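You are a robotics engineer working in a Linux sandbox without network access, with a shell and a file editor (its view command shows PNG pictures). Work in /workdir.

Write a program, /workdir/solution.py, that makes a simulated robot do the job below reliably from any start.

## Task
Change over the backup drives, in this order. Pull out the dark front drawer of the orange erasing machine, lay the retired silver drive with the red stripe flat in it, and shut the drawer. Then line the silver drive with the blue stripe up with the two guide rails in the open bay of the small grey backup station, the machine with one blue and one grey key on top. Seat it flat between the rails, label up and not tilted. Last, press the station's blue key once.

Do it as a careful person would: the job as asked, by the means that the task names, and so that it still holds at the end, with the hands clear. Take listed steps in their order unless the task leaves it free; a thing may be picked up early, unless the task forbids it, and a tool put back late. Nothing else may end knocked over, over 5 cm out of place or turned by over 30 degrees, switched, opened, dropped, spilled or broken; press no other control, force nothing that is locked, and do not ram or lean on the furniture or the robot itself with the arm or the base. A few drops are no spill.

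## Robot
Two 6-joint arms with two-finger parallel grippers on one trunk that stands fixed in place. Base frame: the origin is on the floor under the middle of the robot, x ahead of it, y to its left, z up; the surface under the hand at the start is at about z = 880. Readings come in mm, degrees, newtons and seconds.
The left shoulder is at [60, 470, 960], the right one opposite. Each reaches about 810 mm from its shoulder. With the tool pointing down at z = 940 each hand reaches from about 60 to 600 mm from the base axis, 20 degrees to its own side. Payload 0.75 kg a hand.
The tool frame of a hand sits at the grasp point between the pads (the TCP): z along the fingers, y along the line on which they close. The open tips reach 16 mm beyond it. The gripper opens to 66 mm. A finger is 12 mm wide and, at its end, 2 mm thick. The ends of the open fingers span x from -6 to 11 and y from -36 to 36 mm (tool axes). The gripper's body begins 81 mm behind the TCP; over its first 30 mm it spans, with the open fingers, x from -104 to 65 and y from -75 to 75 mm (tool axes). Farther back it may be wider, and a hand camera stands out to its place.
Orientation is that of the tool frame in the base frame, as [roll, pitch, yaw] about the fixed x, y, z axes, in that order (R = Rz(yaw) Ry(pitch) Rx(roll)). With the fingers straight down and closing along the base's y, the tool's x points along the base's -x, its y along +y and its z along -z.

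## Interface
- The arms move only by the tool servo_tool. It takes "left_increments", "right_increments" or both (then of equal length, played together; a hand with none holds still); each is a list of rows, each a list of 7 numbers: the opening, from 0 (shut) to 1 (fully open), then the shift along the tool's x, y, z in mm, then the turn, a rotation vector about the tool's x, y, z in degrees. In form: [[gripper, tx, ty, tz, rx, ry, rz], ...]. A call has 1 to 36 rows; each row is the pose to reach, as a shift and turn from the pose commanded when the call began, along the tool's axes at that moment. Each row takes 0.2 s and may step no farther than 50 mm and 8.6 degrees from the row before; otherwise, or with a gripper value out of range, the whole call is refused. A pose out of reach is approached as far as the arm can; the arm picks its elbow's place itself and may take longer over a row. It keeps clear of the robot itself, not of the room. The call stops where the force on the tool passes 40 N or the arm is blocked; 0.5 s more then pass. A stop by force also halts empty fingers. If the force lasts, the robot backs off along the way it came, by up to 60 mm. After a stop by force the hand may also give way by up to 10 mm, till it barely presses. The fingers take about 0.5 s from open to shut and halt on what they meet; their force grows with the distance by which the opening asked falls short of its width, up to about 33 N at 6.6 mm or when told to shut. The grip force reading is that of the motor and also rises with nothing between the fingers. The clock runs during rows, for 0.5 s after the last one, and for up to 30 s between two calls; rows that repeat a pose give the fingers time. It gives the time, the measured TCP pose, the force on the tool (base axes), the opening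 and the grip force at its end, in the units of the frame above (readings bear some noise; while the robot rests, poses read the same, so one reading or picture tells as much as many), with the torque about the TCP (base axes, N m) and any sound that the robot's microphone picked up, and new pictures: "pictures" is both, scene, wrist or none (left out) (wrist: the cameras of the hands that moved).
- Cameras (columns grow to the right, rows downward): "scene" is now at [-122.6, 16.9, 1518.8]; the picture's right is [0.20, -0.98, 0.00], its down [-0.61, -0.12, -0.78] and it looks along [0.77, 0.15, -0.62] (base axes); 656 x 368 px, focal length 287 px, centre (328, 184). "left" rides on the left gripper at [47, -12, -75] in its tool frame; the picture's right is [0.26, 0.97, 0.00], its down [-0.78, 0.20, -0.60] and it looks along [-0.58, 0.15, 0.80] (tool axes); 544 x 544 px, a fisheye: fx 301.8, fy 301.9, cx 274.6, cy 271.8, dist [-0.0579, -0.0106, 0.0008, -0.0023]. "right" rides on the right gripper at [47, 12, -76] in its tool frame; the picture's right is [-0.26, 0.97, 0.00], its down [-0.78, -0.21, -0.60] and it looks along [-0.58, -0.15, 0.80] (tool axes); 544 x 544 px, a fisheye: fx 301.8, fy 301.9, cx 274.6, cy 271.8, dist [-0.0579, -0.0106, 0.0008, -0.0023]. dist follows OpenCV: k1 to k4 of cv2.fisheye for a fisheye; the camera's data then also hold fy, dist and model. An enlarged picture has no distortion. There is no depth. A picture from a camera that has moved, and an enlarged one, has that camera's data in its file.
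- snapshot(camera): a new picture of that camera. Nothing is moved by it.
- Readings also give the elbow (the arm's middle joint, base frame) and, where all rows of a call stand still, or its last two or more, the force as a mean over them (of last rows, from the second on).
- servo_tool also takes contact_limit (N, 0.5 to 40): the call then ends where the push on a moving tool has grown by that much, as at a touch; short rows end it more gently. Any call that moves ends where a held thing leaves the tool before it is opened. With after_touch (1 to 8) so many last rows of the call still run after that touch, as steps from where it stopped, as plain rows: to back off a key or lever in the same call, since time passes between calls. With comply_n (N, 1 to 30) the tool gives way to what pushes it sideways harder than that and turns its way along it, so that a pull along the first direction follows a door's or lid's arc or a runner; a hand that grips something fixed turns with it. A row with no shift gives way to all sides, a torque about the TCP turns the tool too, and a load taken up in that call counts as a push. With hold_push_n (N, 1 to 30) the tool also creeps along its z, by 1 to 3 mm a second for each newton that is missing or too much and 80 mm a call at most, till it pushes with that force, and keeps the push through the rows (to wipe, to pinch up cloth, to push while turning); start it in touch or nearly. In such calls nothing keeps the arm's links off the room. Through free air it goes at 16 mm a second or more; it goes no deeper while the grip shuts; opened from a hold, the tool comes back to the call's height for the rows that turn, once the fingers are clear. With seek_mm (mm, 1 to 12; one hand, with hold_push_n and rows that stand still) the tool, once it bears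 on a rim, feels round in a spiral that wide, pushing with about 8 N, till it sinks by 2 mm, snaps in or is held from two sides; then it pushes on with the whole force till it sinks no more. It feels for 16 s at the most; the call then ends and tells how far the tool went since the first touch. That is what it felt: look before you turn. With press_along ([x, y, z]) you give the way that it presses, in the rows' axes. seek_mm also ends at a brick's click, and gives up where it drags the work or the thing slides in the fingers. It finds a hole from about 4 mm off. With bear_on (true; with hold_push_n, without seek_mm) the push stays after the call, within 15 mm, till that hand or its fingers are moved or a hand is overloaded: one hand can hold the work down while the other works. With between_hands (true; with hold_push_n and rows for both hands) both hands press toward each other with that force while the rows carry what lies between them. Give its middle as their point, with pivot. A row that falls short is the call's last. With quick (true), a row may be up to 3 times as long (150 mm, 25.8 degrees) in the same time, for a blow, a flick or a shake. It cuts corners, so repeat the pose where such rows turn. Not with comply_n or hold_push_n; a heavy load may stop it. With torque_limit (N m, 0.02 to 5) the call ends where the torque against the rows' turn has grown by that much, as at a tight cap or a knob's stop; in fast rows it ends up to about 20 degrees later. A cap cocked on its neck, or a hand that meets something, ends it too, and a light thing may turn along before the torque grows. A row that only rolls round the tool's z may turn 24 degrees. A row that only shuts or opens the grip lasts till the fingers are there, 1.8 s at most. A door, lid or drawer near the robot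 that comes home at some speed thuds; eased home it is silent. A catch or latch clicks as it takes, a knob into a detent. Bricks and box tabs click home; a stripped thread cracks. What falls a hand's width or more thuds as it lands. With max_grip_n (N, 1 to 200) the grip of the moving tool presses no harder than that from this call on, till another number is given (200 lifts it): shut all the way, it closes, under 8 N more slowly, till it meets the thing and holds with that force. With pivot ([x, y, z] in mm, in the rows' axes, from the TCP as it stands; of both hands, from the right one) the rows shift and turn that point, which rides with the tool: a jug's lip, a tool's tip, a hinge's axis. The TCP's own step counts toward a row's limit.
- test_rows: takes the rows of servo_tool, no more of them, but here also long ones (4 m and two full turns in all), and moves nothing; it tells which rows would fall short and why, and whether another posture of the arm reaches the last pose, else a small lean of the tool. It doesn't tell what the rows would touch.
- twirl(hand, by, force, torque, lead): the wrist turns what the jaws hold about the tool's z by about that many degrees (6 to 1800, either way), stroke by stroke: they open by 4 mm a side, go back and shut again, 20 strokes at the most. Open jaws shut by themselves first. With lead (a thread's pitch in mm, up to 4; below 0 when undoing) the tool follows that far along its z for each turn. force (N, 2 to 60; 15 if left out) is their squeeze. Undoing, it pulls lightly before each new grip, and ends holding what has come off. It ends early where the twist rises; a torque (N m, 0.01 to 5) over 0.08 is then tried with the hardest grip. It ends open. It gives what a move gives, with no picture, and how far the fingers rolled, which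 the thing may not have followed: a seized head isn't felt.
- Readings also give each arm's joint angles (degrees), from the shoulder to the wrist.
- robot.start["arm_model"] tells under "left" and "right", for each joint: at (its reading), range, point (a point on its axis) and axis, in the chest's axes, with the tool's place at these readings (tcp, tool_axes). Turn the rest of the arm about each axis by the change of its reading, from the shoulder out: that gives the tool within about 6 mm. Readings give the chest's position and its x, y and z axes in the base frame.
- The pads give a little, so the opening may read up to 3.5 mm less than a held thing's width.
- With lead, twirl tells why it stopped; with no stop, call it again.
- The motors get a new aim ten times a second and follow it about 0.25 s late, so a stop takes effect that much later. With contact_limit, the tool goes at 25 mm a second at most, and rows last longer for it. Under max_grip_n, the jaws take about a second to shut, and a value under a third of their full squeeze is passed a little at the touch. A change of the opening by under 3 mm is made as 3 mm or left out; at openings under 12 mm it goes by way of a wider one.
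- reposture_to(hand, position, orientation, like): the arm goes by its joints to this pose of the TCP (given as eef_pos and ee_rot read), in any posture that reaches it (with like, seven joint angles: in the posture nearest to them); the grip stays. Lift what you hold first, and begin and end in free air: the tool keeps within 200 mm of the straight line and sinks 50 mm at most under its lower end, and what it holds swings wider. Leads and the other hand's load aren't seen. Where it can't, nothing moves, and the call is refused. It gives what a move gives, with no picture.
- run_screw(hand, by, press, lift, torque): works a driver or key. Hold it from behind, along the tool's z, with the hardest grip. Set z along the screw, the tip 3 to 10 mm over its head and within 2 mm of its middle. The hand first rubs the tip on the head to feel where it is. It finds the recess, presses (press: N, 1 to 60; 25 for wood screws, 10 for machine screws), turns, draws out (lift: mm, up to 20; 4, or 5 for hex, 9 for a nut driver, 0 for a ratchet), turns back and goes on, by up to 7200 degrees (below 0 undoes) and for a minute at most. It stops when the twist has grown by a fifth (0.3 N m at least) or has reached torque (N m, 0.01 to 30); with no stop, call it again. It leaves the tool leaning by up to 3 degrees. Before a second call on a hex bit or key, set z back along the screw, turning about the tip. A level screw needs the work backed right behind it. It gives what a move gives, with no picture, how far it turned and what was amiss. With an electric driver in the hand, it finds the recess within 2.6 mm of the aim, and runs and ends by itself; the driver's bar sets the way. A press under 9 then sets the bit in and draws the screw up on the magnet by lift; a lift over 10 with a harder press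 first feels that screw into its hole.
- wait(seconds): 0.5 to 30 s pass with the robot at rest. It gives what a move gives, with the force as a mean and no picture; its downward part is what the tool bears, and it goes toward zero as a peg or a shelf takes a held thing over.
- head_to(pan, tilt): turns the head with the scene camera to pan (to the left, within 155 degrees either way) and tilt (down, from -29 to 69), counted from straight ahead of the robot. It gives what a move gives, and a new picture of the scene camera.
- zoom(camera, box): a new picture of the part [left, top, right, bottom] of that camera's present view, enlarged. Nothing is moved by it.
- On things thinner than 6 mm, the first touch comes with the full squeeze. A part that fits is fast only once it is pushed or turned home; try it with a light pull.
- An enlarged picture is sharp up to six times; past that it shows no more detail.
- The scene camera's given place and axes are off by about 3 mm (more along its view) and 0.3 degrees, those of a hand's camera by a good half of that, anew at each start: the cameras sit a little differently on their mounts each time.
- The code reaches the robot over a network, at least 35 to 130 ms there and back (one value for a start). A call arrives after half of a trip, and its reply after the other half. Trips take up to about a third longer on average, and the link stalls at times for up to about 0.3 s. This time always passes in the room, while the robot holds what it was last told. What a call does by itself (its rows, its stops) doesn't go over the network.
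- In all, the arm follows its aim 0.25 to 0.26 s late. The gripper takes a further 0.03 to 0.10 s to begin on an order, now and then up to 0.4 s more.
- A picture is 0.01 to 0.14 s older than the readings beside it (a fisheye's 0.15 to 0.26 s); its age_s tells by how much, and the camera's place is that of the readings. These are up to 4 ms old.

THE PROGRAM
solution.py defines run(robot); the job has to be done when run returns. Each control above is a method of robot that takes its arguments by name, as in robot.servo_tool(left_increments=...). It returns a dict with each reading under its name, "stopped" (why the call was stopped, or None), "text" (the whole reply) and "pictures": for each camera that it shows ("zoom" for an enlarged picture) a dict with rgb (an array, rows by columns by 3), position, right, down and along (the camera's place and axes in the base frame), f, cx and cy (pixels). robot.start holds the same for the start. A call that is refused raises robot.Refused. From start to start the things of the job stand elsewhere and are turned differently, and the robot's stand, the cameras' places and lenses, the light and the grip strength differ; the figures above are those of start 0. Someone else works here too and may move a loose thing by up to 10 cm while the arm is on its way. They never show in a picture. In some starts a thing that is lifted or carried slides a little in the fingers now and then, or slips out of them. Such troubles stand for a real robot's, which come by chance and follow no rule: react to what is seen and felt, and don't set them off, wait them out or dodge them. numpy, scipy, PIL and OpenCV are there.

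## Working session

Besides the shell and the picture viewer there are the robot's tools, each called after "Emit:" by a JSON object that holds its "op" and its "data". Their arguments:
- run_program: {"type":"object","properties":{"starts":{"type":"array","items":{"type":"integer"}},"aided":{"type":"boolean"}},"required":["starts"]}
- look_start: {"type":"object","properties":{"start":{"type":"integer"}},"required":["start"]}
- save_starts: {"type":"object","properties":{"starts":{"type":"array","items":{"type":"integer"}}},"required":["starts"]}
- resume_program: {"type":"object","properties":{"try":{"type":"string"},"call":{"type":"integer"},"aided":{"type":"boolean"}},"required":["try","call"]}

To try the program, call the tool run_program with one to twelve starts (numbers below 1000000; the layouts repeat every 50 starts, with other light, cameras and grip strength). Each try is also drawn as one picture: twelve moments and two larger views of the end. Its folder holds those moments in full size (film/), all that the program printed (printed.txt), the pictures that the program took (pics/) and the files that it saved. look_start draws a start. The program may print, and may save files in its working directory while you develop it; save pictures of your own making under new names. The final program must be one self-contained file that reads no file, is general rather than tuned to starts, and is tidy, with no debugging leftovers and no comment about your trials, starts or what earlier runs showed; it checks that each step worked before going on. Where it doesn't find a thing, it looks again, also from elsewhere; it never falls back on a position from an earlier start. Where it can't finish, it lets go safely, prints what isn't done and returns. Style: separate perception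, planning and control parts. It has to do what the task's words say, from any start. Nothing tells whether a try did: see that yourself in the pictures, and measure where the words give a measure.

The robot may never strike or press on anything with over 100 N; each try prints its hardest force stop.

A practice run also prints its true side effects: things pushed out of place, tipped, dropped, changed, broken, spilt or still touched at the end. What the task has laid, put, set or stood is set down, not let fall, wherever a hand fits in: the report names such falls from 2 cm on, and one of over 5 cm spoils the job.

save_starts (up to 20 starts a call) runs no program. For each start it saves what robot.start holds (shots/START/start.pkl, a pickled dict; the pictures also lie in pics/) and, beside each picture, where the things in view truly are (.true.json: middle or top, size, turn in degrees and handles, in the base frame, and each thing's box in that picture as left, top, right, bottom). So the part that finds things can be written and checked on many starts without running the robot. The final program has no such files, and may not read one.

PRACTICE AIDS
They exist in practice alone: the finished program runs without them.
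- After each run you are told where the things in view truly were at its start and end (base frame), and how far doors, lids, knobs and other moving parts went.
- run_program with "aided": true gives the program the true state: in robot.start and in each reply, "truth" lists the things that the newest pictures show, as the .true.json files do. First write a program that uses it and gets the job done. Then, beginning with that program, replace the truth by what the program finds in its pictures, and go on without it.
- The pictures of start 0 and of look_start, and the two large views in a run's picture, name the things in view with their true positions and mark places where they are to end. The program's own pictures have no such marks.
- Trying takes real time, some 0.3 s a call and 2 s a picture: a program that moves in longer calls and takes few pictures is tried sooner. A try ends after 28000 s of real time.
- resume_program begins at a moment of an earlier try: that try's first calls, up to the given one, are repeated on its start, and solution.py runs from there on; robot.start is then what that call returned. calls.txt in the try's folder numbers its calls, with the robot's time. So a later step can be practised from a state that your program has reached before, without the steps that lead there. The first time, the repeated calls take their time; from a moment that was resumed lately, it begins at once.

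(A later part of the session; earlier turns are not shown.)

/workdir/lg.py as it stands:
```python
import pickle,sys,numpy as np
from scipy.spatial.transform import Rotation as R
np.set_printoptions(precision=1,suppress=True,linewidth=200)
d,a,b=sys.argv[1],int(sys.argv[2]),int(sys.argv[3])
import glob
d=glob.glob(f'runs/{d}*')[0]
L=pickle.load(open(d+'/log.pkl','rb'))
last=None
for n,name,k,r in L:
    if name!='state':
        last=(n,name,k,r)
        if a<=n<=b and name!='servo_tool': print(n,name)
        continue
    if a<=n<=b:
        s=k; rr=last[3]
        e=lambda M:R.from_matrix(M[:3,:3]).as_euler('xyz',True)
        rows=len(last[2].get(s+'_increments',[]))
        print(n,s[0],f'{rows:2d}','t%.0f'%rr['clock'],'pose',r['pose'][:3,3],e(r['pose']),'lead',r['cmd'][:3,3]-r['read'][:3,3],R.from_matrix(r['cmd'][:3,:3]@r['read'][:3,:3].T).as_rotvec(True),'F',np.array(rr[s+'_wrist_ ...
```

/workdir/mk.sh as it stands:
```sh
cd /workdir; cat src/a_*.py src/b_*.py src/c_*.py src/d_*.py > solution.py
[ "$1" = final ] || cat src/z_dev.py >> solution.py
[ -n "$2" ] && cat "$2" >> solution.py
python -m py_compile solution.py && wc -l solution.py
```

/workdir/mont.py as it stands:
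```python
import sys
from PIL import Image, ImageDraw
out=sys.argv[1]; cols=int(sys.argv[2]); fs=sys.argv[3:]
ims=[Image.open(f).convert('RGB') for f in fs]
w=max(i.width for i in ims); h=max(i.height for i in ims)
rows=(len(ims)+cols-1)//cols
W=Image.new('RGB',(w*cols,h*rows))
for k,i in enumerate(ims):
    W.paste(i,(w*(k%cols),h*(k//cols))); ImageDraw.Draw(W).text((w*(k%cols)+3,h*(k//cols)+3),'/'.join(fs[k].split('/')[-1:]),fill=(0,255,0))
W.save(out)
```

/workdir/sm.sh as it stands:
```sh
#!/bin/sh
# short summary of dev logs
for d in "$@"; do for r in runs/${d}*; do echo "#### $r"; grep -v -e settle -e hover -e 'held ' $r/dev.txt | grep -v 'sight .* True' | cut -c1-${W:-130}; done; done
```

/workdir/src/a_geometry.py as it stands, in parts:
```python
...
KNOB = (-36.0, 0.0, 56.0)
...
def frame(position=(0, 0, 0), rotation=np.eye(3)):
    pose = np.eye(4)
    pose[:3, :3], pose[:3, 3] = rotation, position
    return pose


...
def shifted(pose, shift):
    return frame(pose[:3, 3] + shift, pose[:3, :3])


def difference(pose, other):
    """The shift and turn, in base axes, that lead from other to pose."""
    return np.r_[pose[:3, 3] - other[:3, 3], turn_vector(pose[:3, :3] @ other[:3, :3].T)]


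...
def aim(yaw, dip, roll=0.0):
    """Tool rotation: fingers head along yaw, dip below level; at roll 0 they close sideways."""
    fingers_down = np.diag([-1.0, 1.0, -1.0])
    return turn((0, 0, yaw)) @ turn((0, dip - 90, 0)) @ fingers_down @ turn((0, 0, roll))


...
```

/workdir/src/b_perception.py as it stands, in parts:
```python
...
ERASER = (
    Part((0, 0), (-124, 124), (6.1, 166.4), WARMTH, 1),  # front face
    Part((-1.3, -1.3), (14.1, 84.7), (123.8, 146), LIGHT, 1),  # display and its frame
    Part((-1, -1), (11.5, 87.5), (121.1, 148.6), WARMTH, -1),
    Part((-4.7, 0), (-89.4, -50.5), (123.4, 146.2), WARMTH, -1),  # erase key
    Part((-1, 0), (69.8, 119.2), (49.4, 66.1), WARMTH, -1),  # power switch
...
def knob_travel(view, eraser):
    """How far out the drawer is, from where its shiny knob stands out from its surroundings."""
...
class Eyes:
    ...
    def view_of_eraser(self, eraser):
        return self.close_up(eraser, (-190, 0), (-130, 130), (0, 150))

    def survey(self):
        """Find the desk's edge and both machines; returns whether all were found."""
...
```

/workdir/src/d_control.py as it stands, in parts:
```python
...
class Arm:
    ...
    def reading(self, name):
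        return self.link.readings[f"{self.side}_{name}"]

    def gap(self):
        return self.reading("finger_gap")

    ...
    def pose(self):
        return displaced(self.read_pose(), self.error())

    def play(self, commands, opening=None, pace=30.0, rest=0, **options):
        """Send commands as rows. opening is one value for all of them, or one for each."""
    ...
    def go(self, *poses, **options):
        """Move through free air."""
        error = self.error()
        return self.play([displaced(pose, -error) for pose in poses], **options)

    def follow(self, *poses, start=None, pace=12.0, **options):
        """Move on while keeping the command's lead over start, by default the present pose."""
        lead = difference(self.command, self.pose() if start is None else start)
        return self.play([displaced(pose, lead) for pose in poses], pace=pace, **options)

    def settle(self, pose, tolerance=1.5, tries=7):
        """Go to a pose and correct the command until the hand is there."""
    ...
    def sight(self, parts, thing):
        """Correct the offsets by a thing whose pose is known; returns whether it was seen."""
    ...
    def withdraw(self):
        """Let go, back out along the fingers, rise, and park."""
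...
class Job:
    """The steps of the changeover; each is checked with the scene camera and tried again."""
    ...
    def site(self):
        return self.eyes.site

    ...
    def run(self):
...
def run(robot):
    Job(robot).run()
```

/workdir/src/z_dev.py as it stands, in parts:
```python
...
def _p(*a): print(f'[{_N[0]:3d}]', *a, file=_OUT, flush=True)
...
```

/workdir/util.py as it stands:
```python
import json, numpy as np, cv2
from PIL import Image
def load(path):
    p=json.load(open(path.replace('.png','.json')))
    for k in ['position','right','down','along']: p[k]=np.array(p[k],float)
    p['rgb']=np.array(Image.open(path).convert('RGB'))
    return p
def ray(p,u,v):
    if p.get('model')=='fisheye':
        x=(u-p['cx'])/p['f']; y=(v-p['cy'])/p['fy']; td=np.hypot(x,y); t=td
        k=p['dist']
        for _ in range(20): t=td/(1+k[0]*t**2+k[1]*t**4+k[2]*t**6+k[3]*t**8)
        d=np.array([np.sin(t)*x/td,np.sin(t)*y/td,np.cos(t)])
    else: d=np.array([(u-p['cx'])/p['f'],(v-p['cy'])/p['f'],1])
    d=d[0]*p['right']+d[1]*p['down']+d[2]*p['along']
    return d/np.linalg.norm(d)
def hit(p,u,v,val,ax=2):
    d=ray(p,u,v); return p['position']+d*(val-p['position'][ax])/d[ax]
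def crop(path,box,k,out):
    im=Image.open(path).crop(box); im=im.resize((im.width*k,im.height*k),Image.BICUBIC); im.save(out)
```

```bash
cd /workdir && python lg.py 015_start2 38 78 | grep -v zoom; python lg.py 015_start2 222 237;  python lg.py 015_start13 39 66 | grep -v zoom; grep sight runs/015_start2/dev.txt runs/015_start13/dev.txt | cut -c1-150
```

```text
38 r 12 t59 pose [ 413.8 -155.5  965.7] [-179.2   53.9 -179.6] lead [1.5 5.7 5.3] [ 0.5 -1.1  0.3] F [ -7.6 -10.5   0.4] gap 66.0
39 r  2 t60 pose [ 414.2 -154.2  965.7] [-179.    54.2 -179.3] lead [1.1 4.4 5.3] [ 0.6 -0.8  0.1] F [ -6.9 -12.5   1.6] gap 66.0
40 r  4 t62 pose [ 448.  -148.8  939.3] [-179.8   55.  -179.5] lead [3.5 3.3 5.6] [ 0.7 -0.8 -0.2] F [-9.  -9.8  3.2] gap 66.0
41 r  3 t64 pose [ 478.  -149.5  936.5] [179.9  55.1 179.5] lead [4.1 2.5 5.4] [ 0.6 -0.7  0.3] F [-10.2  -9.9   2.1] gap 66.0
42 r  4 t66 pose [ 479.9 -151.9  935.8] [179.7  55.2 178.8] lead [2.2 4.9 6.1] [ 0.4 -0.6  0.8] F [-12.5 -14.3   4. ] gap 18.1
44 r  6 t69 pose [ 420.7 -148.7 1004.6] [-176.7   53.6 -177.7] lead [-3.6 -0.3 14.4] [ 1.3 -0.7 -0.4] F [ 2.5  0.  -8.9] gap 0.0
45 r  9 t71 pose [ 274.1 -424.2 1123.3] [-179.8    0.9 -179.7] lead [-6.8 -1.2  5.8] [-0.2 -0.6 -0.7] F [ 4.1  1.  -8.1] gap 65.6
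46 reposture_to
50 r 12 t77 pose [ 412.  -149.7  966.8] [ 179.3   52.9 -179.9] lead [2.2 6.5 5.6] [ 0.4 -1.   0.4] F [ -6.5 -10.3   1.9] gap 65.6
51 r  2 t78 pose [ 413.  -148.7  966.5] [ 179.5   53.2 -179.5] lead [1.1 5.5 5.8] [ 0.6 -0.7  0.1] F [ -6.9 -10.9   1.3] gap 65.6
52 r  4 t80 pose [ 446.3 -147.6  941.1] [-179.1   54.9 -179.5] lead [4.3 2.9 4.3] [ 1.  -0.8  0.3] F [-8.9 -9.8  2.2] gap 65.6
53 r  1 t81 pose [ 451.7 -147.3  941.5] [179.   55.4 179.3] lead [1.9 0.4 2.9] [ 0.4 -0.4  0.2] F [-2.4 -0.4  4. ] gap 65.6
54 r  1 t82 pose [ 451.5 -148.4  939.9] [179.1  55.2 179.2] lead [-0.2 -1.   3. ] [-0.2 -0.2  0.2] F [1.8 1.9 4.2] gap 65.6
55 r  3 t83 pose [ 473.9 -153.5  933.7] [-179.    54.6 -179.3] lead [3.4 2.3 5.4] [ 0.4 -0.6  0.3] F [-10.3  -9.9   2.7] gap 65.6
56 r  1 t84 pose [ 477.5 -149.4  935.4] [-179.7   54.8 -179.5] lead [3.2 1.9 6.1] [ 0.6 -0.8  0.1] F [ -9.8 -10.1   3.3] gap 65.6
57 r  4 t86 pose [ 479.3 -152.4  935.7] [-179.7   54.7  179.9] lead [1.4 4.9 5.8] [ 0.6 -0.9  0.7] F [-13.3 -15.2   3.2] gap 17.6
59 r  6 t89 pose [ 422.7 -149.1 1005.6] [-176.1   53.2 -176.8] lead [-2.6  0.  14.7] [ 1.3 -0.8 -0.1] F [ 1.7  0.5 -8.8] gap 0.0
60 r  9 t91 pose [ 273.4 -424.1 1121.3] [ 179.6    1.3 -179.8] lead [-6.2 -1.4  8.4] [-0.6 -0.4 -0.4] F [ 3.4  1.2 -7.3] gap 65.8
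61 reposture_to
65 r 12 t97 pose [ 414.5 -147.8  966.3] [-180.    52.9 -179.4] lead [2.8 4.2 5.7] [ 0.7 -0.9  0.2] F [ -6.5 -10.8   1.9] gap 65.8
66 r  2 t98 pose [ 415.2 -146.3  965.3] [-179.7   53.1 -179. ] lead [2.1 2.7 6.6] [ 0.8 -0.7  0.1] F [ -6.6 -11.7   1.4] gap 65.8
67 r  4 t100 pose [ 449.9 -149.5  939.7] [-179.9   54.9 -179.6] lead [4.6 2.  6.6] [ 0.8 -0.8 -0.2] F [-9.  -9.6  3.2] gap 65.8
68 r  3 t101 pose [ 481.5 -150.7  936.7] [179.8  55.3 179.3] lead [3.7 2.3 6.1] [ 0.6 -0.6  0.3] F [ -9.8 -10.6   2.8] gap 65.8
69 r  4 t103 pose [ 483.4 -152.6  936. ] [-180.    54.9  179.4] lead [1.8 4.2 6.8] [ 0.7 -1.   0.4] F [ -9.5 -13.9   2.1] gap 19.0
70 r 15 t107 pose [ 350.  -149.8  933.8] [-179.    55.3  179.8] lead [-7.3  4.2  7.6] [ 1.5 -0.2  0.8] F [10.8  7.7 -0.8] gap 19.0
71 r  2 t108 pose [ 346.7 -150.1  933.8] [-179.1   55.3  179.8] lead [-7.1  4.5  7.5] [ 1.4 -0.2  0.7] F [10.8  8.1  0.1] gap 19.0
72 r  2 t109 pose [ 343.3 -149.7  933.8] [-178.9   55.2  179.8] lead [-6.7  4.2  7.5] [ 1.5 -0.2  0.9] F [9.5 6.5 0. ] gap 19.0
73 r  2 t110 pose [ 339.9 -149.7  933.6] [-179.2   55.2  179.7] lead [-6.4  4.2  7.6] [ 1.4 -0.2  0.8] F [11.1  8.9  0.6] gap 19.0
74 r  2 t111 pose [ 336.7 -149.7  933.5] [-179.1   55.2  179.7] lead [-6.2  4.3  7.7] [ 1.5 -0.2  0.9] F [10.9  8.4  0.1] gap 19.0
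75 r  2 t112 pose [ 336.5 -149.8  933.6] [-179.1   55.3  179.7] lead [-9.   4.4  7.6] [ 1.5 -0.1  0.9] F [17.4 12.1 -0.2] gap 19.0
76 r  2 t113 pose [ 336.3 -149.8  933.7] [-179.1   55.3  179.7] lead [-11.8   4.4   7.5] [ 1.5 -0.1  0.9] F [23.7 10.8 -1.2] gap 19.0
77 r  3 t116 pose [ 336.6 -149.9  933.4] [-179.2   55.2  179.7] lead [-12.1   4.5   7.8] [ 1.4 -0.2  0.8] F [-0.9 -1.5 -1.4] gap 65.6
78 r  5 t117 pose [ 299.6 -149.1 1012.6] [-175.7   54.7 -177.2] lead [-0.2 -0.2 17.7] [ 2.1 -0.6 -0.3] F [ 1.   0.9 -8.7] gap 65.6
222 zoom
223 l 16 t324 pose [ 658.9  183.2 1014.6] [-178.9   42.1  157.1] lead [ 4.3 -2.6 12.8] [-0.7 -1.7 -0.4] F [-23.6  11.9  -5.6] gap 65.8
224 l  2 t325 pose [ 660.   181.8 1015. ] [-178.9   42.4  157. ] lead [ 3.1 -1.2 12.4] [-0.5 -1.4 -0.3] F [-24.8  11.5  -6.1] gap 65.8
225 l  3 t327 pose [ 706.   177.9 1021. ] [-179.8   44.5  155.8] lead [7.7 1.  7.3] [-0.2 -1.  -0.1] F [-11.1   4.6  -0.1] gap 0.0
226 l  2 t328 pose [711.9 179.2 969.3] [179.9  41.3 155.6] lead [ 6.8  1.9 39.6] [-1.3 -3.4  0.2] F [19.9 -9.6  0.6] gap 0.0
227 l  2 t329 pose [712.  180.9 995.9] [179.8  44.3 156. ] lead [ 5.5  1.3 37.5] [-1.4 -3.1  0.1] F [ 29.3 -14.    3. ] gap 0.0
228 l  2 t330 pose [711.4 180.8 990.9] [179.9  43.8 155.9] lead [ 6.1  1.4 39.5] [-1.5 -3.6  0.2] F [10.4 -6.1 -2.8] gap 0.0
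229 l  2 t331 pose [712.  180.7 989.4] [179.9  44.2 156. ] lead [ 5.5  1.5 38. ] [-1.4 -3.2  0.2] F [ 26.7 -12.6   1.7] gap 0.0
230 l  2 t332 pose [712.1 180.6 989.2] [179.9  44.3 156. ] lead [ 5.4  1.6 35.2] [-1.3 -3.1  0.2] F [ 20.5 -10.9   2.2] gap 0.0
231 l  2 t333 pose [711.9 181.  988.9] [179.9  44.7 156. ] lead [ 5.6  1.3 32.5] [-1.1 -2.8  0.2] F [ 34.2 -16.6   6.7] gap 0.0
232 l  2 t334 pose [711.8 181.1 988. ] [179.9  45.1 155.9] lead [ 5.7  1.2 30.4] [-1.  -2.4  0.3] F [ 33.9 -14.9   6.9] gap 0.0
233 l  2 t335 pose [711.8 181.1 987.7] [179.9  45.2 155.9] lead [ 5.7  1.2 27.7] [-0.9 -2.3  0.3] F [ 32.7 -15.5   8. ] gap 0.0
234 l  1 t336 pose [712.  180.9 987.3] [179.9  45.7 156. ] lead [ 5.5  1.4 24.2] [-0.7 -1.9  0.3] F [ 32.4 -15.    9. ] gap 0.0
235 l  3 t337 pose [ 706.   183.1 1017.3] [179.9  43.7 156. ] lead [ 4.7 -3.2 23.2] [-0.2 -0.2 -0.2] F [-17.2   7.6  -2.4] gap 0.0
236 l  6 t339 pose [ 672.7  199.  1096. ] [-180.    43.3  156.2] lead [ 4.7 -3.3 23.8] [-0.  -0.4 -0.2] F [-21.1   9.1  -8.4] gap 0.0
237 l 12 t342 pose [ 260.3  422.8 1103.4] [-178.8    1.4  179.8] lead [ 2.  -0.9 22.3] [0.3 0.3 0.5] F [ 9.6 -4.2  8. ] gap 65.8
39 r  2 t56 pose [361.1 -55.  964.6] [-178.7   54.1 -178.6] lead [2.5 6.2 6.4] [ 0.8 -0.9  0.1] F [ -4.4 -17.   -0.3] gap 66.0
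40 r  4 t58 pose [399.3 -46.9 939.3] [-179.4   55.2 -179.2] lead [2.9 3.4 7.3] [ 1.1 -0.9 -0. ] F [ -7.  -16.9   2. ] gap 66.0
41 r  3 t60 pose [425.4 -48.8 935. ] [ 180.    55.2 -179.9] lead [4.1 3.4 8.5] [ 1.2 -0.7  0.3] F [ -8.5 -15.2   2.1] gap 66.0
42 r  4 t61 pose [427.  -48.  935.2] [179.5  55.3 179.9] lead [2.6 2.5 8.3] [ 0.9 -0.6  0.1] F [-6.  -9.9  2. ] gap 20.1
44 r  6 t65 pose [ 354.  -44. 1002.] [-175.3   54.  -175.3] lead [-0.7  0.8 14.6] [ 1.6 -0.4  0. ] F [ 0.6 -0.6 -8.2] gap 0.0
45 r 11 t68 pose [ 262.3 -423.4 1126.3] [ 177.5   -0.9 -179.9] lead [0.  2.6 2. ] [-0.7 -0.3  0.1] F [ -4.8   0.2 -10.4] gap 66.0
46 reposture_to
50 r 14 t74 pose [369.3 -63.3 957.5] [-174.8   52.1 -177.4] lead [0.3 5.  8.8] [ 0.9 -1.2 -0.1] F [ -3.9 -15.8   0.4] gap 66.0
51 r  2 t75 pose [369.9 -62.3 957.2] [-174.7   52.2 -177.3] lead [-0.2  4.   9.1] [ 1.  -1.1 -0.1] F [ -4.1 -16.9   0.5] gap 66.0
52 r  3 t76 pose [396.3 -48.5 941.9] [-179.4   55.3 -179.5] lead [1.2 2.9 7.4] [ 1.3 -1.   0.2] F [ -7.2 -15.4   3.1] gap 66.0
53 r  3 t78 pose [424.6 -51.1 936.2] [178.7  55.4 179.4] lead [1.5 5.  7.6] [ 0.7 -0.7  0.2] F [ -7.7 -15.3   1.1] gap 66.0
54 r  1 t78 pose [426.8 -47.8 936.6] [ 179.8   55.2 -179.7] lead [-0.7  4.5  6.9] [ 0.5 -0.5  0.1] F [ -7.3 -17.    0.9] gap 66.0
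55 r  1 t79 pose [424.8 -47.  936.3] [ 179.9   55.1 -179.7] lead [-1.   3.2  6.6] [ 0.4 -0.4  0.2] F [ -7.2 -16.5   1. ] gap 66.0
56 r  4 t81 pose [424.8 -48.1 935.9] [-179.8   54.9 -179.6] lead [-1.1  4.3  7. ] [ 0.7 -0.5  0.4] F [ -5.5 -14.6   1.2] gap 20.5
57 r 14 t84 pose [294.9 -45.3 933. ] [-177.2   55.5 -178.4] lead [-11.    3.3   8.9] [1.6 0.4 1.1] F [ 9.6 12.1  1.2] gap 20.1
58 r  2 t85 pose [290.4 -45.6 932.8] [-177.    55.5 -178. ] lead [-9.6  3.7  9.1] [1.7 0.4 0.9] F [ 8.3 13.3  0. ] gap 20.1
59 r  2 t86 pose [287.1 -45.7 932.8] [-176.9   55.5 -178. ] lead [-9.3  3.7  9.1] [1.7 0.4 0.9] F [ 9.5 13.   0.7] gap 20.1
60 r  2 t87 pose [284.2 -45.6 933. ] [-176.9   55.5 -178. ] lead [-9.4  3.7  8.9] [1.7 0.4 1. ] F [8.1 9.5 0.6] gap 20.1
61 r  2 t88 pose [282.9 -45.3 933.1] [-176.8   55.5 -177.9] lead [-11.1   3.5   8.8] [1.7 0.4 1. ] F [ 8.6 14.  -0.2] gap 20.1
62 r  2 t89 pose [281.2 -45.2 932.9] [-177.1   55.5 -178.2] lead [-12.4   3.4   9. ] [1.6 0.4 1. ] F [10.2 15.9  0.5] gap 20.1
63 r  2 t90 pose [279.4 -45.3 932. ] [-177.5   55.3 -178.6] lead [-13.6   3.5   9.9] [1.3 0.2 1.1] F [18.9 14.4 -4. ] gap 19.5
64 r  2 t91 pose [274.2 -45.4 930.1] [-177.3   54.9 -178.4] lead [-11.5   3.7  11.8] [ 1.5 -0.2  1.1] F [10.6  9.3  0.3] gap 16.1
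66 r  6 t94 pose [ 224.3  -39.6 1009. ] [-173.6   54.4 -173.7] lead [-0.9  0.3 15.6] [ 1.8  0.3 -0.1] F [ 0.8 -1.6 -9.1] gap 0.0
runs/015_start2/dev.txt:[ 14] sight left True q 1.00 1.00 err [ 0.8 -5.2  3.5 -1.3 -0.5  0.5] left [ 0.3 -0.6  0.3  0.   0.   0. ]
runs/015_start2/dev.txt:[ 26] sight left True q 1.00 1.00 err [-0.5 -4.1  3.9 -1.5 -0.5  0.7] left [-0.7  0.5 -0.1 -0.1 -0.1  0.1]
runs/015_start2/dev.txt:[ 39] sight right True q 0.96 0.63 err [ 7.1  4.   5.5  0.4 -0.4  0.6] left [ 1.4  0.8  0.3 -0.1  0.2 -0.1]
runs/015_start2/dev.txt:[ 51] sight right True q 0.98 0.61 err [ 7.1  3.8  5.5  0.5 -0.4  0.6] left [ 0.8  0.4  0.2 -0.1  0.2 -0.1]
runs/015_start2/dev.txt:[ 66] sight right True q 0.98 0.62 err [ 7.   3.9  5.4  0.5 -0.5  0.6] left [ 0.4  0.4  0.1 -0.1  0.1 -0.1]
runs/015_start2/dev.txt:[ 87] sight right True q 0.99 0.99 err [ 3.4  7.3  4.2  1.4 -0.9  0.9] left [-0.8  1.  -0.1  0.3 -0.4  0.1]
runs/015_start2/dev.txt:[141] sight left True q 1.00 1.00 err [ 1.4 -5.5  3.2 -1.2 -0.4  0.8] left [ 0.2 -0.6  0.3  0.   0.2  0. ]
runs/015_start2/dev.txt:[153] sight left True q 1.00 1.00 err [-0.1 -4.9  4.  -1.4 -0.7  0.8] left [-0.8 -0.   0.2  0.1 -0.2  0.1]
runs/015_start2/dev.txt:[165] sight left True q 0.86 0.76 err [-3.8 -1.9 -4.2 -0.9  1.2 -0.2] left [-1.3  0.2 -1.5  0.1 -0.   0.1]
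runs/015_start2/dev.txt:[211] sight left True q 0.89 0.89 err [ 3.5 -1.8  1.6 -1.3 -1.   0.7] left [ 1.4  1.  -1.6  0.1 -0.4  0.2]
runs/015_start2/dev.txt:[224] sight left True q 0.62 0.45 err [ 1.3 -0.9  4.2 -1.5 -0.7  0.2] left [-0.9  1.2  0.3 -0.2  0.  -0.3]
runs/015_start13/dev.txt:[ 14] sight left True q 1.00 1.00 err [-5.5 -6.2  0.9  0.3 -3.4 -0.7] left [-2.3  0.1 -0.3 -0.  -0.8  0.1]
runs/015_start13/dev.txt:[ 26] sight left True q 1.00 1.00 err [-6.5 -6.5  2.7  0.  -3.6 -1. ] left [-1.8  0.   0.1 -0.  -0.8  0.1]
runs/015_start13/dev.txt:[ 39] sight right True q 0.98 0.57 err [10.3 -7.2 -1.4 -0.4  2.2 -1.8] left [ 1.7  0.8  0.7 -0.2  0.6 -0.1]
runs/015_start13/dev.txt:[ 51] sight right True q 0.95 0.53 err [10.  -7.5 -1.7 -0.4  2.  -1.8] left [ 0.7  0.5  0.3 -0.1  0.2 -0.1]
runs/015_start13/dev.txt:[ 75] sight right True q 0.99 0.84 err [ 9.3 -8.2 -3.9 -0.9  2.5 -1.8] left [-1.8 -3.7  0.3  0.4  0.1 -0.2]
runs/015_start13/dev.txt:[135] sight left True q 1.00 1.00 err [-4.  -3.   0.9  1.6 -3.2 -1. ] left [-2.1  0.9  0.6  0.1 -0.3  0.1]
runs/015_start13/dev.txt:[147] sight left True q 1.00 1.00 err [-5.7 -4.4  3.2  1.  -3.8 -1.3] left [-2.6  0.2  0.9  0.2 -0.8  0.1]
runs/015_start13/dev.txt:[159] sight left True q 0.86 0.80 err [-21.2 -18.6   3.6  -3.4  -0.   -4.8] left [-8.4 -3.  -0.7  0.3  0.4  0.8]
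runs/015_start13/dev.txt:[205] sight left True q 0.99 0.99 err [-4.8 -2.7 -0.5  2.7 -3.2 -0.3] left [-3.1  6.8 -2.8  0.4 -0.6  0. ]
runs/015_start13/dev.txt:[218] sight left True q 0.67 0.51 err [-10.2  -7.4   2.9   1.8  -2.8  -1.2] left [-5.1  4.9 -1.1  0.1 -0.7 -0.1]
```

```bash
cd /workdir && python - <<'E'
from util import *
crop('runs/015_start2/c066_right.png',(122,60,422,360),3,'/tmp/a.png')
crop('runs/015_start2/c083_zoom.png',(200,168,500,368),3,'/tmp/b.png')
import json,glob
t=json.load(open(glob.glob('shots/2/pics/*scene.true.json')[0]))
for x in (t if isinstance(t,list) else t['things']):
    if 'tray' in x['name']: print(x)
E
ls runs/015_start2/film; python mont.py /tmp/m.png 2 /tmp/a.png /tmp/b.png
```

```text
{'name': 'degausser tray', 'centre': [556.0, -150.0, 928.0], 'handles': [[479.0, -150.0, 936.0]], 'moves': 'slides', 'axis': [-1.0, 0.0, 0.0], 'now': 0.0, 'shut_open': [0.0, 145.0], 'box': [346, 148, 381, 164]}
00_0s.png
01_18s.png
02_47s.png
03_66s.png
04_89s.png
05_109s.png
06_136s.png
07_162s.png
08_204s.png
09_241s.png
10_303s.png
11_344s.png
```

View /tmp/m.png

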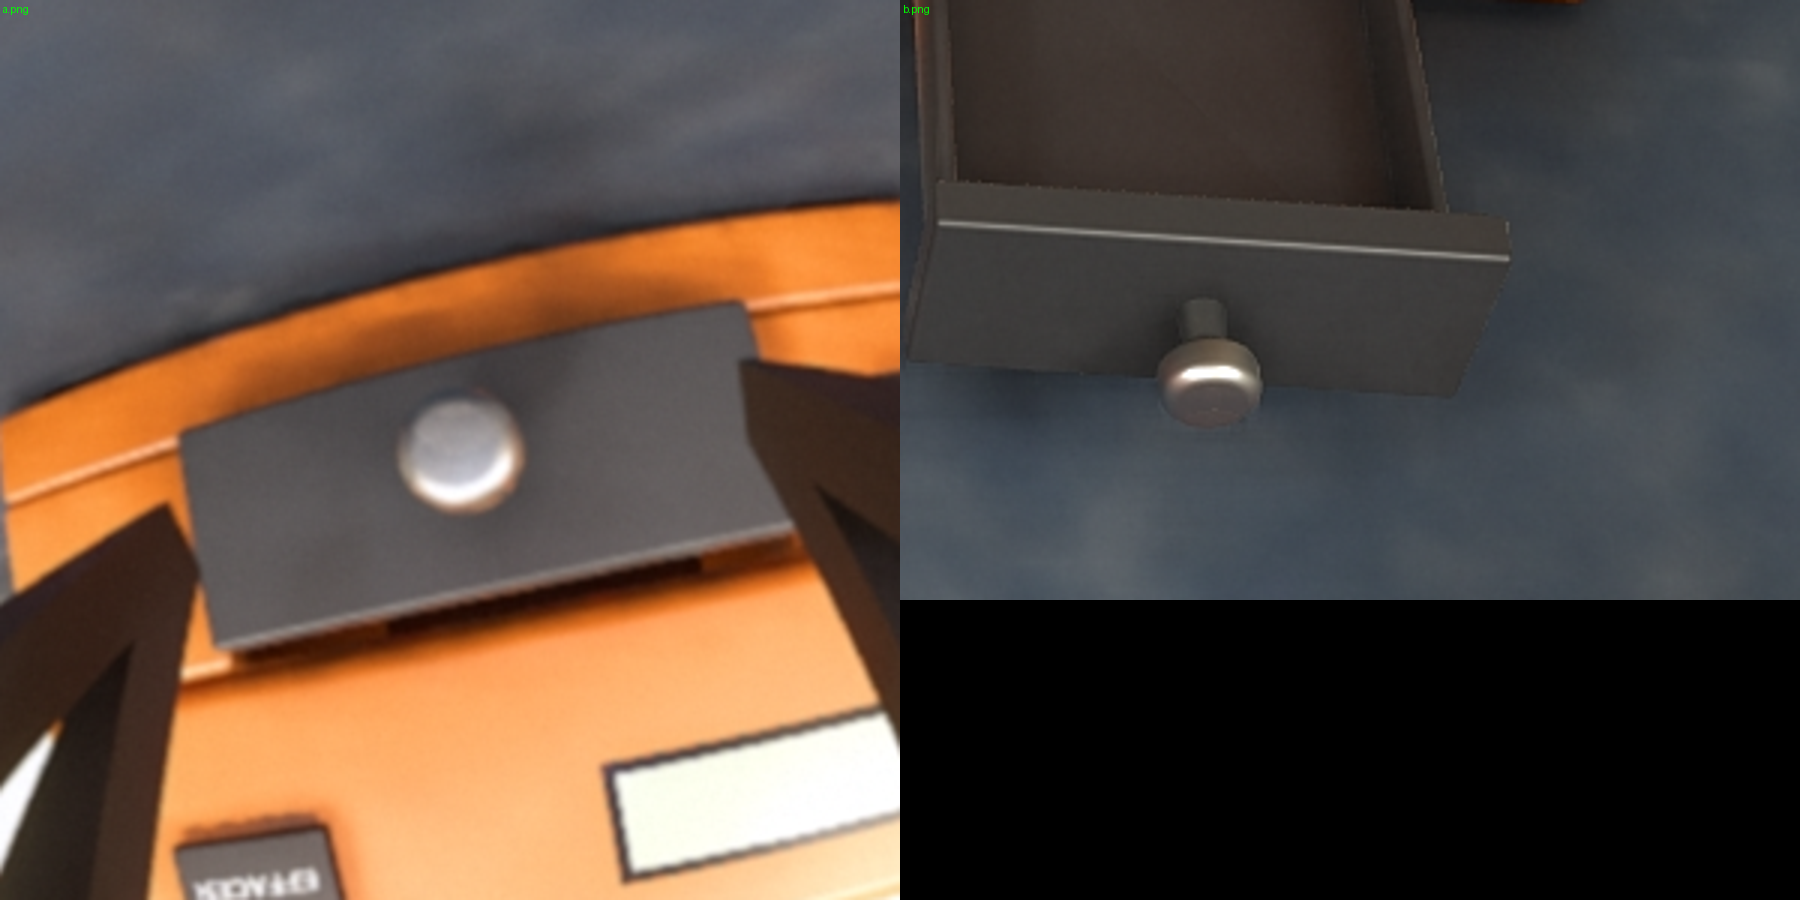

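```bash
cd /workdir && cat > x_knob.py <<'E'

VERBOSE = 0
def _exp(self):
    self.survey(); arm = self.arms['right']; E = self.site.eraser
    def H(x, z, dip, roll, travel): return E @ frame(np.add(KNOB, (x - travel, 0, z)), aim(0, dip, roll))
    def trial(x, z, dip, roll, travel, n=16):
        _p('TRIAL', x, z, dip, roll, travel)
        arm.go(H(-60, 30, dip, roll, travel), opening=1.0)
        arm.sight(ERASER, E)
        arm.settle(H(-30, z + 2, dip, roll, travel), 3, 3); arm.settle(H(x, z, dip, roll, travel), 1.5)
        arm.play([arm.command], opening=0.0, rest=3, pictures='wrist')
        p0 = arm.pose(); _p('  grip', arm.gap(), arm.reading('grip_force'), difference(p0, H(x, z, dip, roll, travel)))
        out = []
        try:
            for k in range(n):
                arm.play([shifted(arm.command, (-2, 0, 0))], pace=2)
                d = difference(arm.pose(), p0); out.append('%.0f/%.0f/%.0f' % (d[0], arm.reading('wrist_force')[0], arm.gap()))
                if arm.reading('wrist_force')[0] > 35: break
                if d[0] < -15 and travel < 50:
                    arm.follow(H(x, z, dip, roll, 147)); break
        except Setback as e: out.append('SLIP')
        _p('  ', ' '.join(out))
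        arm.withdraw()
    for _ in range(3):
        trial(3, 1, 20, 0, 0, 25)
        if knob_travel(self.eyes.view_of_eraser(E), E) > 100: break
    for c in [(-2, 0, 35, 0), (4, 0, 35, 0), (3, 1, 20, 0), (3, 4, 20, 0), (3, 0, 15, -90), (7, 8, 50, 0), (2, 4, 35, 0)]:
        trial(*c, 145)
Job.run = _exp
E
sh mk.sh dev x_knob.py
```

```text
1264 solution.py
```

Emit:
{"op": "run_program", "data": {"starts": [2,13], "aided": true}}

```text
start 2: the program ran to its end; ended at 237 s after 187 calls; force stops 0; side effects: none; picture: runs/016_start2/film.png
truly, at the start (base frame, mm): degausser tray middle [556.0, -150.0, 928.0], slid to 0.0 (shut 0.0, open 145.0); retired drive middle [377.0, 14.0, 885.0], turned -76.0 degrees; weekly backup drive middle [343.0, 132.0, 885.0], turned 124.0 degrees; backup station bay top [627.0, 150.0, 920.0], turned -90.0 degrees; backup station backup key middle [715.0, 178.0, 968.0], slid to -0.0 (shut 0.0, open 2.0); voice recorder middle [355.0, 360.0, 889.0], turned -76.0 degrees; drive crusher lever middle [556.0, -520.0, 1241.0], turned to -0.0 degrees (shut 0.0, open 52.0); drive crusher ram middle [590.0, -520.0, 972.0], slid to 0.0 (shut 0.0, open 30.0); backup station middle [645.0, 150.0, 922.0], turned -90.0 degrees; microfiche drawer middle [442.0, 70.0, 740.0], slid to 0.0 (shut 0.0, open 343.0); backup station verify key middle [715.0, 122.0, 968.0], slid to -0.0 (shut 0.0, open 2.0); degausser erase key middle [512.0, -220.0, 1015.0], slid to -0.0 (shut 0.0, open 2.0); dictation deck erase key middle [540.0, 495.0, 928.0], slid to -0.0 (shut 0.0, open 2.0)
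truly, at the end (base frame, mm): degausser tray middle [411.0, -150.0, 928.0], slid to 145.0 (shut 0.0, open 145.0); retired drive middle [377.0, 14.0, 885.0], turned -76.0 degrees; degausser tray inside top [449.0, -150.0, 919.0], turned -90.0 degrees; weekly backup drive middle [343.0, 132.0, 885.0], turned 124.0 degrees; backup station bay top [627.0, 150.0, 920.0], turned -90.0 degrees; backup station backup key middle [715.0, 178.0, 968.0], slid to -0.0 (shut 0.0, open 2.0); voice recorder middle [355.0, 360.0, 889.0], turned -76.0 degrees; dictation cassette middle [325.0, 550.0, 884.0], turned -102.0 degrees; drive crusher lever middle [556.0, -520.0, 1241.0], turned to -0.0 degrees (shut 0.0, open 52.0); degausser erase key middle [512.0, -220.0, 1015.0], slid to -0.0 (shut 0.0, open 2.0); dictation deck erase key middle [540.0, 495.0, 928.0], slid to -0.0 (shut 0.0, open 2.0); dictation cassette middle [355.0, 660.0, 884.0], turned -81.0 degrees; dictation deck stop key middle [540.0, 545.0, 928.0], slid to -0.0 (shut 0.0, open 2.0); drive crusher ram middle [590.0, -520.0, 972.0], slid to 0.0 (shut 0.0, open 30.0); index d drawer middle [454.0, 447.0, 742.0], slid to 0.0 (shut 0.0, open 343.0); dictation deck middle [615.0, 570.0, 909.0], turned -90.0 degrees
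truly, parts that move: degausser tray slides from 0 (shut) to 145 (open) mm: 0 at the start, 0 to 145 on the way, 145 at the end; backup station backup key slides from 0 (shut) to 2 (open) mm: -0 at the start, -0 to -0 on the way, -0 at the end; drive crusher lever turns from 0 (shut) to 52 (open) degrees: -0 at the start, -0 to -0 on the way, -0 at the end; drive crusher ram slides from 0 (shut) to 30 (open) mm: 0 at the start, 0 to 0 on the way, 0 at the end; microfiche drawer slides from 0 (shut) to 343 (open) mm: 0 at the start, 0 to 0 on the way, 0 at the end; backup station verify key slides from 0 (shut) to 2 (open) mm: -0 at the start, -0 to -0 on the way, -0 at the end; degausser erase key slides from 0 (shut) to 2 (open) mm: -0 at the start, -0 to -0 on the way, -0 at the end; dictation deck erase key slides from 0 (shut) to 2 (open) mm: -0 at the start, -0 to -0 on the way, -0 at the end

start 13: the program ran to its end; ended at 149 s after 130 calls; force stops 3, the hardest at 49 N; side effects: degausser tray is still touched; picture: runs/016_start13/film.png
truly, at the start (base frame, mm): degausser tray middle [506.0, -50.0, 928.0], slid to 0.0 (shut 0.0, open 145.0); retired drive middle [304.0, 116.0, 885.0], turned -67.0 degrees; weekly backup drive middle [317.0, 241.0, 885.0], turned 136.0 degrees; backup station bay top [577.0, 250.0, 920.0], turned -90.0 degrees; backup station backup key middle [665.0, 278.0, 968.0], slid to -0.0 (shut 0.0, open 2.0); drive crusher lever middle [506.0, -420.0, 1241.0], turned to -0.0 degrees (shut 0.0, open 52.0); degausser power switch middle [459.0, 51.0, 938.0], slid to 0.0 (shut 0.0, open 12.0); drive crusher ram middle [540.0, -420.0, 972.0], slid to 0.0 (shut 0.0, open 30.0); voice recorder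 middle [305.0, 460.0, 889.0], turned -76.0 degrees; degausser erase key middle [462.0, -120.0, 1015.0], slid to -0.0 (shut 0.0, open 2.0); backup station middle [595.0, 250.0, 922.0], turned -90.0 degrees; microfiche drawer middle [392.0, 170.0, 740.0], slid to 0.0 (shut 0.0, open 343.0); backup station verify key middle [665.0, 222.0, 968.0], slid to -0.0 (shut 0.0, open 2.0); degausser middle [595.0, -50.0, 965.0], turned -90.0 degrees
truly, at the end (base frame, mm): degausser tray middle [360.0, -51.0, 928.0], slid to 145.0 (shut 0.0, open 145.0); retired drive middle [304.0, 116.0, 885.0], turned -67.0 degrees; degausser tray inside top [399.0, -51.0, 919.0], turned -90.0 degrees; weekly backup drive middle [317.0, 241.0, 885.0], turned 136.0 degrees; backup station bay top [577.0, 250.0, 920.0], turned -90.0 degrees; backup station backup key middle [665.0, 278.0, 968.0], slid to -0.0 (shut 0.0, open 2.0); degausser power switch middle [458.0, 51.0, 938.0], slid to 0.0 (shut 0.0, open 12.0); degausser erase key middle [462.0, -120.0, 1015.0], slid to -0.0 (shut 0.0, open 2.0); voice recorder middle [305.0, 460.0, 889.0], turned -76.0 degrees; microfiche drawer middle [392.0, 170.0, 740.0], slid to 0.0 (shut 0.0, open 343.0); degausser middle [595.0, -50.0, 965.0], turned -90.0 degrees; dictation cassette middle [275.0, 650.0, 884.0], turned -102.0 degrees; dictation deck stop key middle [490.0, 645.0, 928.0], slid to -0.0 (shut 0.0, open 2.0); dictation deck play key middle [490.0, 695.0, 928.0], slid to -0.0 (shut 0.0, open 2.0); dictation cassette middle [305.0, 760.0, 884.0], turned -81.0 degrees; index d drawer middle [404.0, 547.0, 742.0], slid to 0.0 (shut 0.0, open 343.0)
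truly, parts that move: degausser tray slides from 0 (shut) to 145 (open) mm: 0 at the start, 0 to 145 on the way, 145 at the end; backup station backup key slides from 0 (shut) to 2 (open) mm: -0 at the start, -0 to -0 on the way, -0 at the end; drive crusher lever turns from 0 (shut) to 52 (open) degrees: -0 at the start, -0 to -0 on the way, -0 at the end; degausser power switch slides from 0 (shut) to 12 (open) mm: 0 at the start, 0 to 0 on the way, 0 at the end; drive crusher ram slides from 0 (shut) to 30 (open) mm: 0 at the start, 0 to 0 on the way, 0 at the end; degausser erase key slides from 0 (shut) to 2 (open) mm: -0 at the start, -0 to -0 on the way, -0 at the end; microfiche drawer slides from 0 (shut) to 343 (open) mm: 0 at the start, 0 to 0 on the way, 0 at the end; backup station verify key slides from 0 (shut) to 2 (open) mm: -0 at the start, -0 to -0 on the way, -0 at the end
CRASH
```

```bash
cd /workdir && W=260 sh sm.sh 016 | grep -v '^ ' | head -80
```

```text
#### runs/016_start13
[ 10] survey True setback -7.2 [200.3   0.  880. ] yaw 0.3 tilt 0.0 [464.5 -48.1 880. ] yaw 0.4 tilt 0.0 [572.1 251.2 920. ] yaw 0.2 tilt 0.0
[ 10] TRIAL 3 1 20 0 0
[ 18]   grip 19.2 33.5 [-0.1  0.4 -0.1 -0.4 -0.  -0.2]
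[ 31]    0/2/19 -0/8/19 -0/10/19 -1/12/19 -3/12/19 -4/13/19 -6/12/19 -8/12/19 -9/13/19 -11/12/19 -12/12/19 -15/12/19
[ 36] knob_travel 141.0 q 0.90 0.60 145.0
[ 36] TRIAL -2 0 35 0 145
[ 43]   grip 20.1 32.9 [ 0.4  1.8 -0.7 -0.2 -0.   0.4]
[ 52]    -0/2/20 -0/6/20 -0/6/20 -1/9/20 -3/8/19 -4/9/18 -6/8/17 -7/10/16 SLIP
[ 55] TRIAL 4 0 35 0 145
[ 65]   grip 19.5 32.9 [-1.   1.3 -1.1 -0.2  0.2  0.2]
[ 79] SETBACK the right arm was stopped: stopped in row 1 (right hand): the force on the tool passed its limit at 49 N (the readings are from after the stop); the commanded pose is now the measured one
[ 79]    0/4/20 -0/7/20 -0/11/20 -0/10/19 -0/15/19 -0/17/19 -0/20/19 -0/21/19 -1/24/19 -1/27/19 -1/30/19 -1/32/19 -1/33/19 SLIP
[ 83] TRIAL 3 1 20 0 145
[ 93]   grip 19.5 32.9 [ 0.8  2.4 -0.5  0.   0.3  0.3]
[104] SETBACK the right arm was stopped: stopped in row 1 (right hand): the force on the tool passed its limit at 47 N (the readings are from after the stop); the commanded pose is now the measured one
[104]    0/3/20 0/6/20 -0/10/20 -0/14/20 -0/16/20 -0/20/20 -0/23/20 -1/26/20 -1/28/20 -1/32/20 SLIP
[108] TRIAL 3 4 20 0 145
[114]   grip 19.5 33.2 [ 1.3  1.6 -0.8 -0.1 -0.   0.6]
[129]    -0/3/19 -0/4/19 -0/6/19 -0/10/19 -0/11/19 -1/15/19 -1/17/19 -1/20/19 -1/22/19 -1/26/19 -1/26/19 -1/30/20 -1/32/20 -1/34/20 -1/38/20
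[130] SETBACK the right arm was stopped: stopped in row 1 (right hand): the force on the tool passed its limit at 48 N (the readings are from after the stop); the commanded pose is now the measured one
[130] Traceback (most recent call last):
<run_path>.Setback: the right arm was stopped: stopped in row 1 (right hand): the force on the tool passed its limit at 48 N (the readings are from after the stop); the commanded pose is now the measured one

#### runs/016_start2
[ 10] survey True setback 1.7 [254.5   0.  880. ] yaw -0.0 tilt 0.0 [ 518.2 -149.8  880. ] yaw 0.0 tilt 0.0 [628.9 149.3 920. ] yaw 0.0 tilt 0.0
[ 10] TRIAL 3 1 20 0 0
[ 16]   grip 18.4 28.6 [ 1.9 -2.1 -1.2  0.4  0.2 -0.5]
[ 29]    0/-4/18 -0/-1/18 -0/7/18 -1/9/18 -3/12/18 -4/13/18 -6/14/18 -8/13/18 -10/13/18 -12/13/18 -14/12/18 -16/13/18
[ 34] knob_travel 142.0 q 0.88 0.61 145.0
[ 34] TRIAL -2 0 35 0 145
[ 43]   grip 19.1 27.2 [ 1.4 -1.6  0.3 -0.1 -0.1 -0.7]
[ 53]    0/3/19 -0/7/19 -1/9/19 -1/13/19 -1/19/19 -1/22/19 -1/25/19 -1/31/19 -1/33/19 -2/37/19
[ 57] TRIAL 4 0 35 0 145
[ 64]   grip 17.6 27.8 [ 2.4 -1.8 -1.4 -0.5  0.3 -0.1]
[ 79]    -0/-1/18 -0/2/18 -0/5/18 -1/9/18 -1/11/18 -1/19/18 -1/23/18 -1/26/18 -2/29/18 -3/30/18 -4/31/18 -6/33/19 -7/32/19 -8/33/19 -9/37/19
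[ 83] TRIAL 3 1 20 0 145
[ 88]   grip 18.4 27.8 [ 2.4 -2.7 -0.8 -0.1  0.1 -0.7]
[100]    -0/-0/18 -0/3/18 -1/9/18 -1/13/18 -1/18/18 -1/23/18 -2/26/18 -2/28/18 -3/30/19 -5/30/19 -5/34/19 -5/40/19
[104] TRIAL 3 4 20 0 145
[109]   grip 18.5 28.2 [ 2.  -2.3 -1.5 -0.1  0.  -0.4]
[120]    -0/1/18 -0/6/18 -1/8/18 -1/13/18 -1/17/18 -1/22/18 -1/26/18 -2/29/19 -3/31/19 -4/33/19 -5/38/19
[124] TRIAL 3 0 15 -90 145
[129]   grip 38.3 27.7 [ 5.  -0.1 10.4  0.7 -1.6 -0.5]
[141]    0/0/38 -0/6/38 -0/10/38 -1/12/38 -1/16/38 -2/19/38 -3/20/38 -5/21/38 -6/26/38 -6/28/38 -6/31/38 -6/36/38
[145] TRIAL 7 8 50 0 145
[150]   grip 19.2 27.8 [ 3.  -3.8 -2.1 -0.8  0.  -0.6]
[162]    0/0/19 -0/4/19 -0/7/19 -1/9/19 -1/10/19 -2/16/19 -2/17/19 -2/20/19 -2/24/19 -2/29/19 -2/32/19 -2/36/19
[166] TRIAL 2 4 35 0 145
[173]   grip 19.0 28.1 [ 2.5 -2.5 -0.4  0.   0.  -0.8]
[183]    0/-3/19 -0/2/19 -1/7/19 -1/11/19 -2/15/19 -2/20/19 -2/23/19 -2/28/19 -2/30/19 -3/35/19
```

```bash
cd /workdir && python - <<'E'
from util import *
import subprocess
fs=[('016_start13',43),('016_start13',65),('016_start13',93),('016_start2',43),('016_start2',88),('016_start2',150)]
o=[]
for d,n in fs:
    crop(f'runs/{d}/c{n:03d}_right.png',(172,130,412,370),2,f'/tmp/{d}_{n}.png'); o.append(f'/tmp/{d}_{n}.png')
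subprocess.run(['python','mont.py','/tmp/m.png','3']+o)
E
grep sight runs/016_start13/dev.txt | cut -c1-150
```

```text
[ 12] sight right True q 0.90 0.60 err [11.3 -8.4 -0.1 -0.1  1.1 -2.1] left [ 1.3  0.3  0.4 -0.1  0.3 -0.1]
[ 38] sight right True q 0.73 0.48 err [10.8 -6.4 -0.9 -0.6  1.2 -2.3] left [ 1.1 -0.6  0.1 -0.2  0.2 -0.3]
[ 57] sight right True q 0.68 0.44 err [11.6 -6.4 -1.2 -0.7  1.1 -2.4] left [ 1.1 -0.1  0.  -0.2  0.1 -0.2]
[ 85] sight right True q 0.58 0.43 err [13.1 -5.7  1.  -0.3  0.8 -2.8] left [ 1.   1.   1.1  0.1 -0.1 -0.2]
[110] sight right True q 0.62 0.44 err [12.3 -6.   1.4 -0.3  1.  -2.7] left [ 0.2  0.5  0.9  0.   0.1 -0. ]
```

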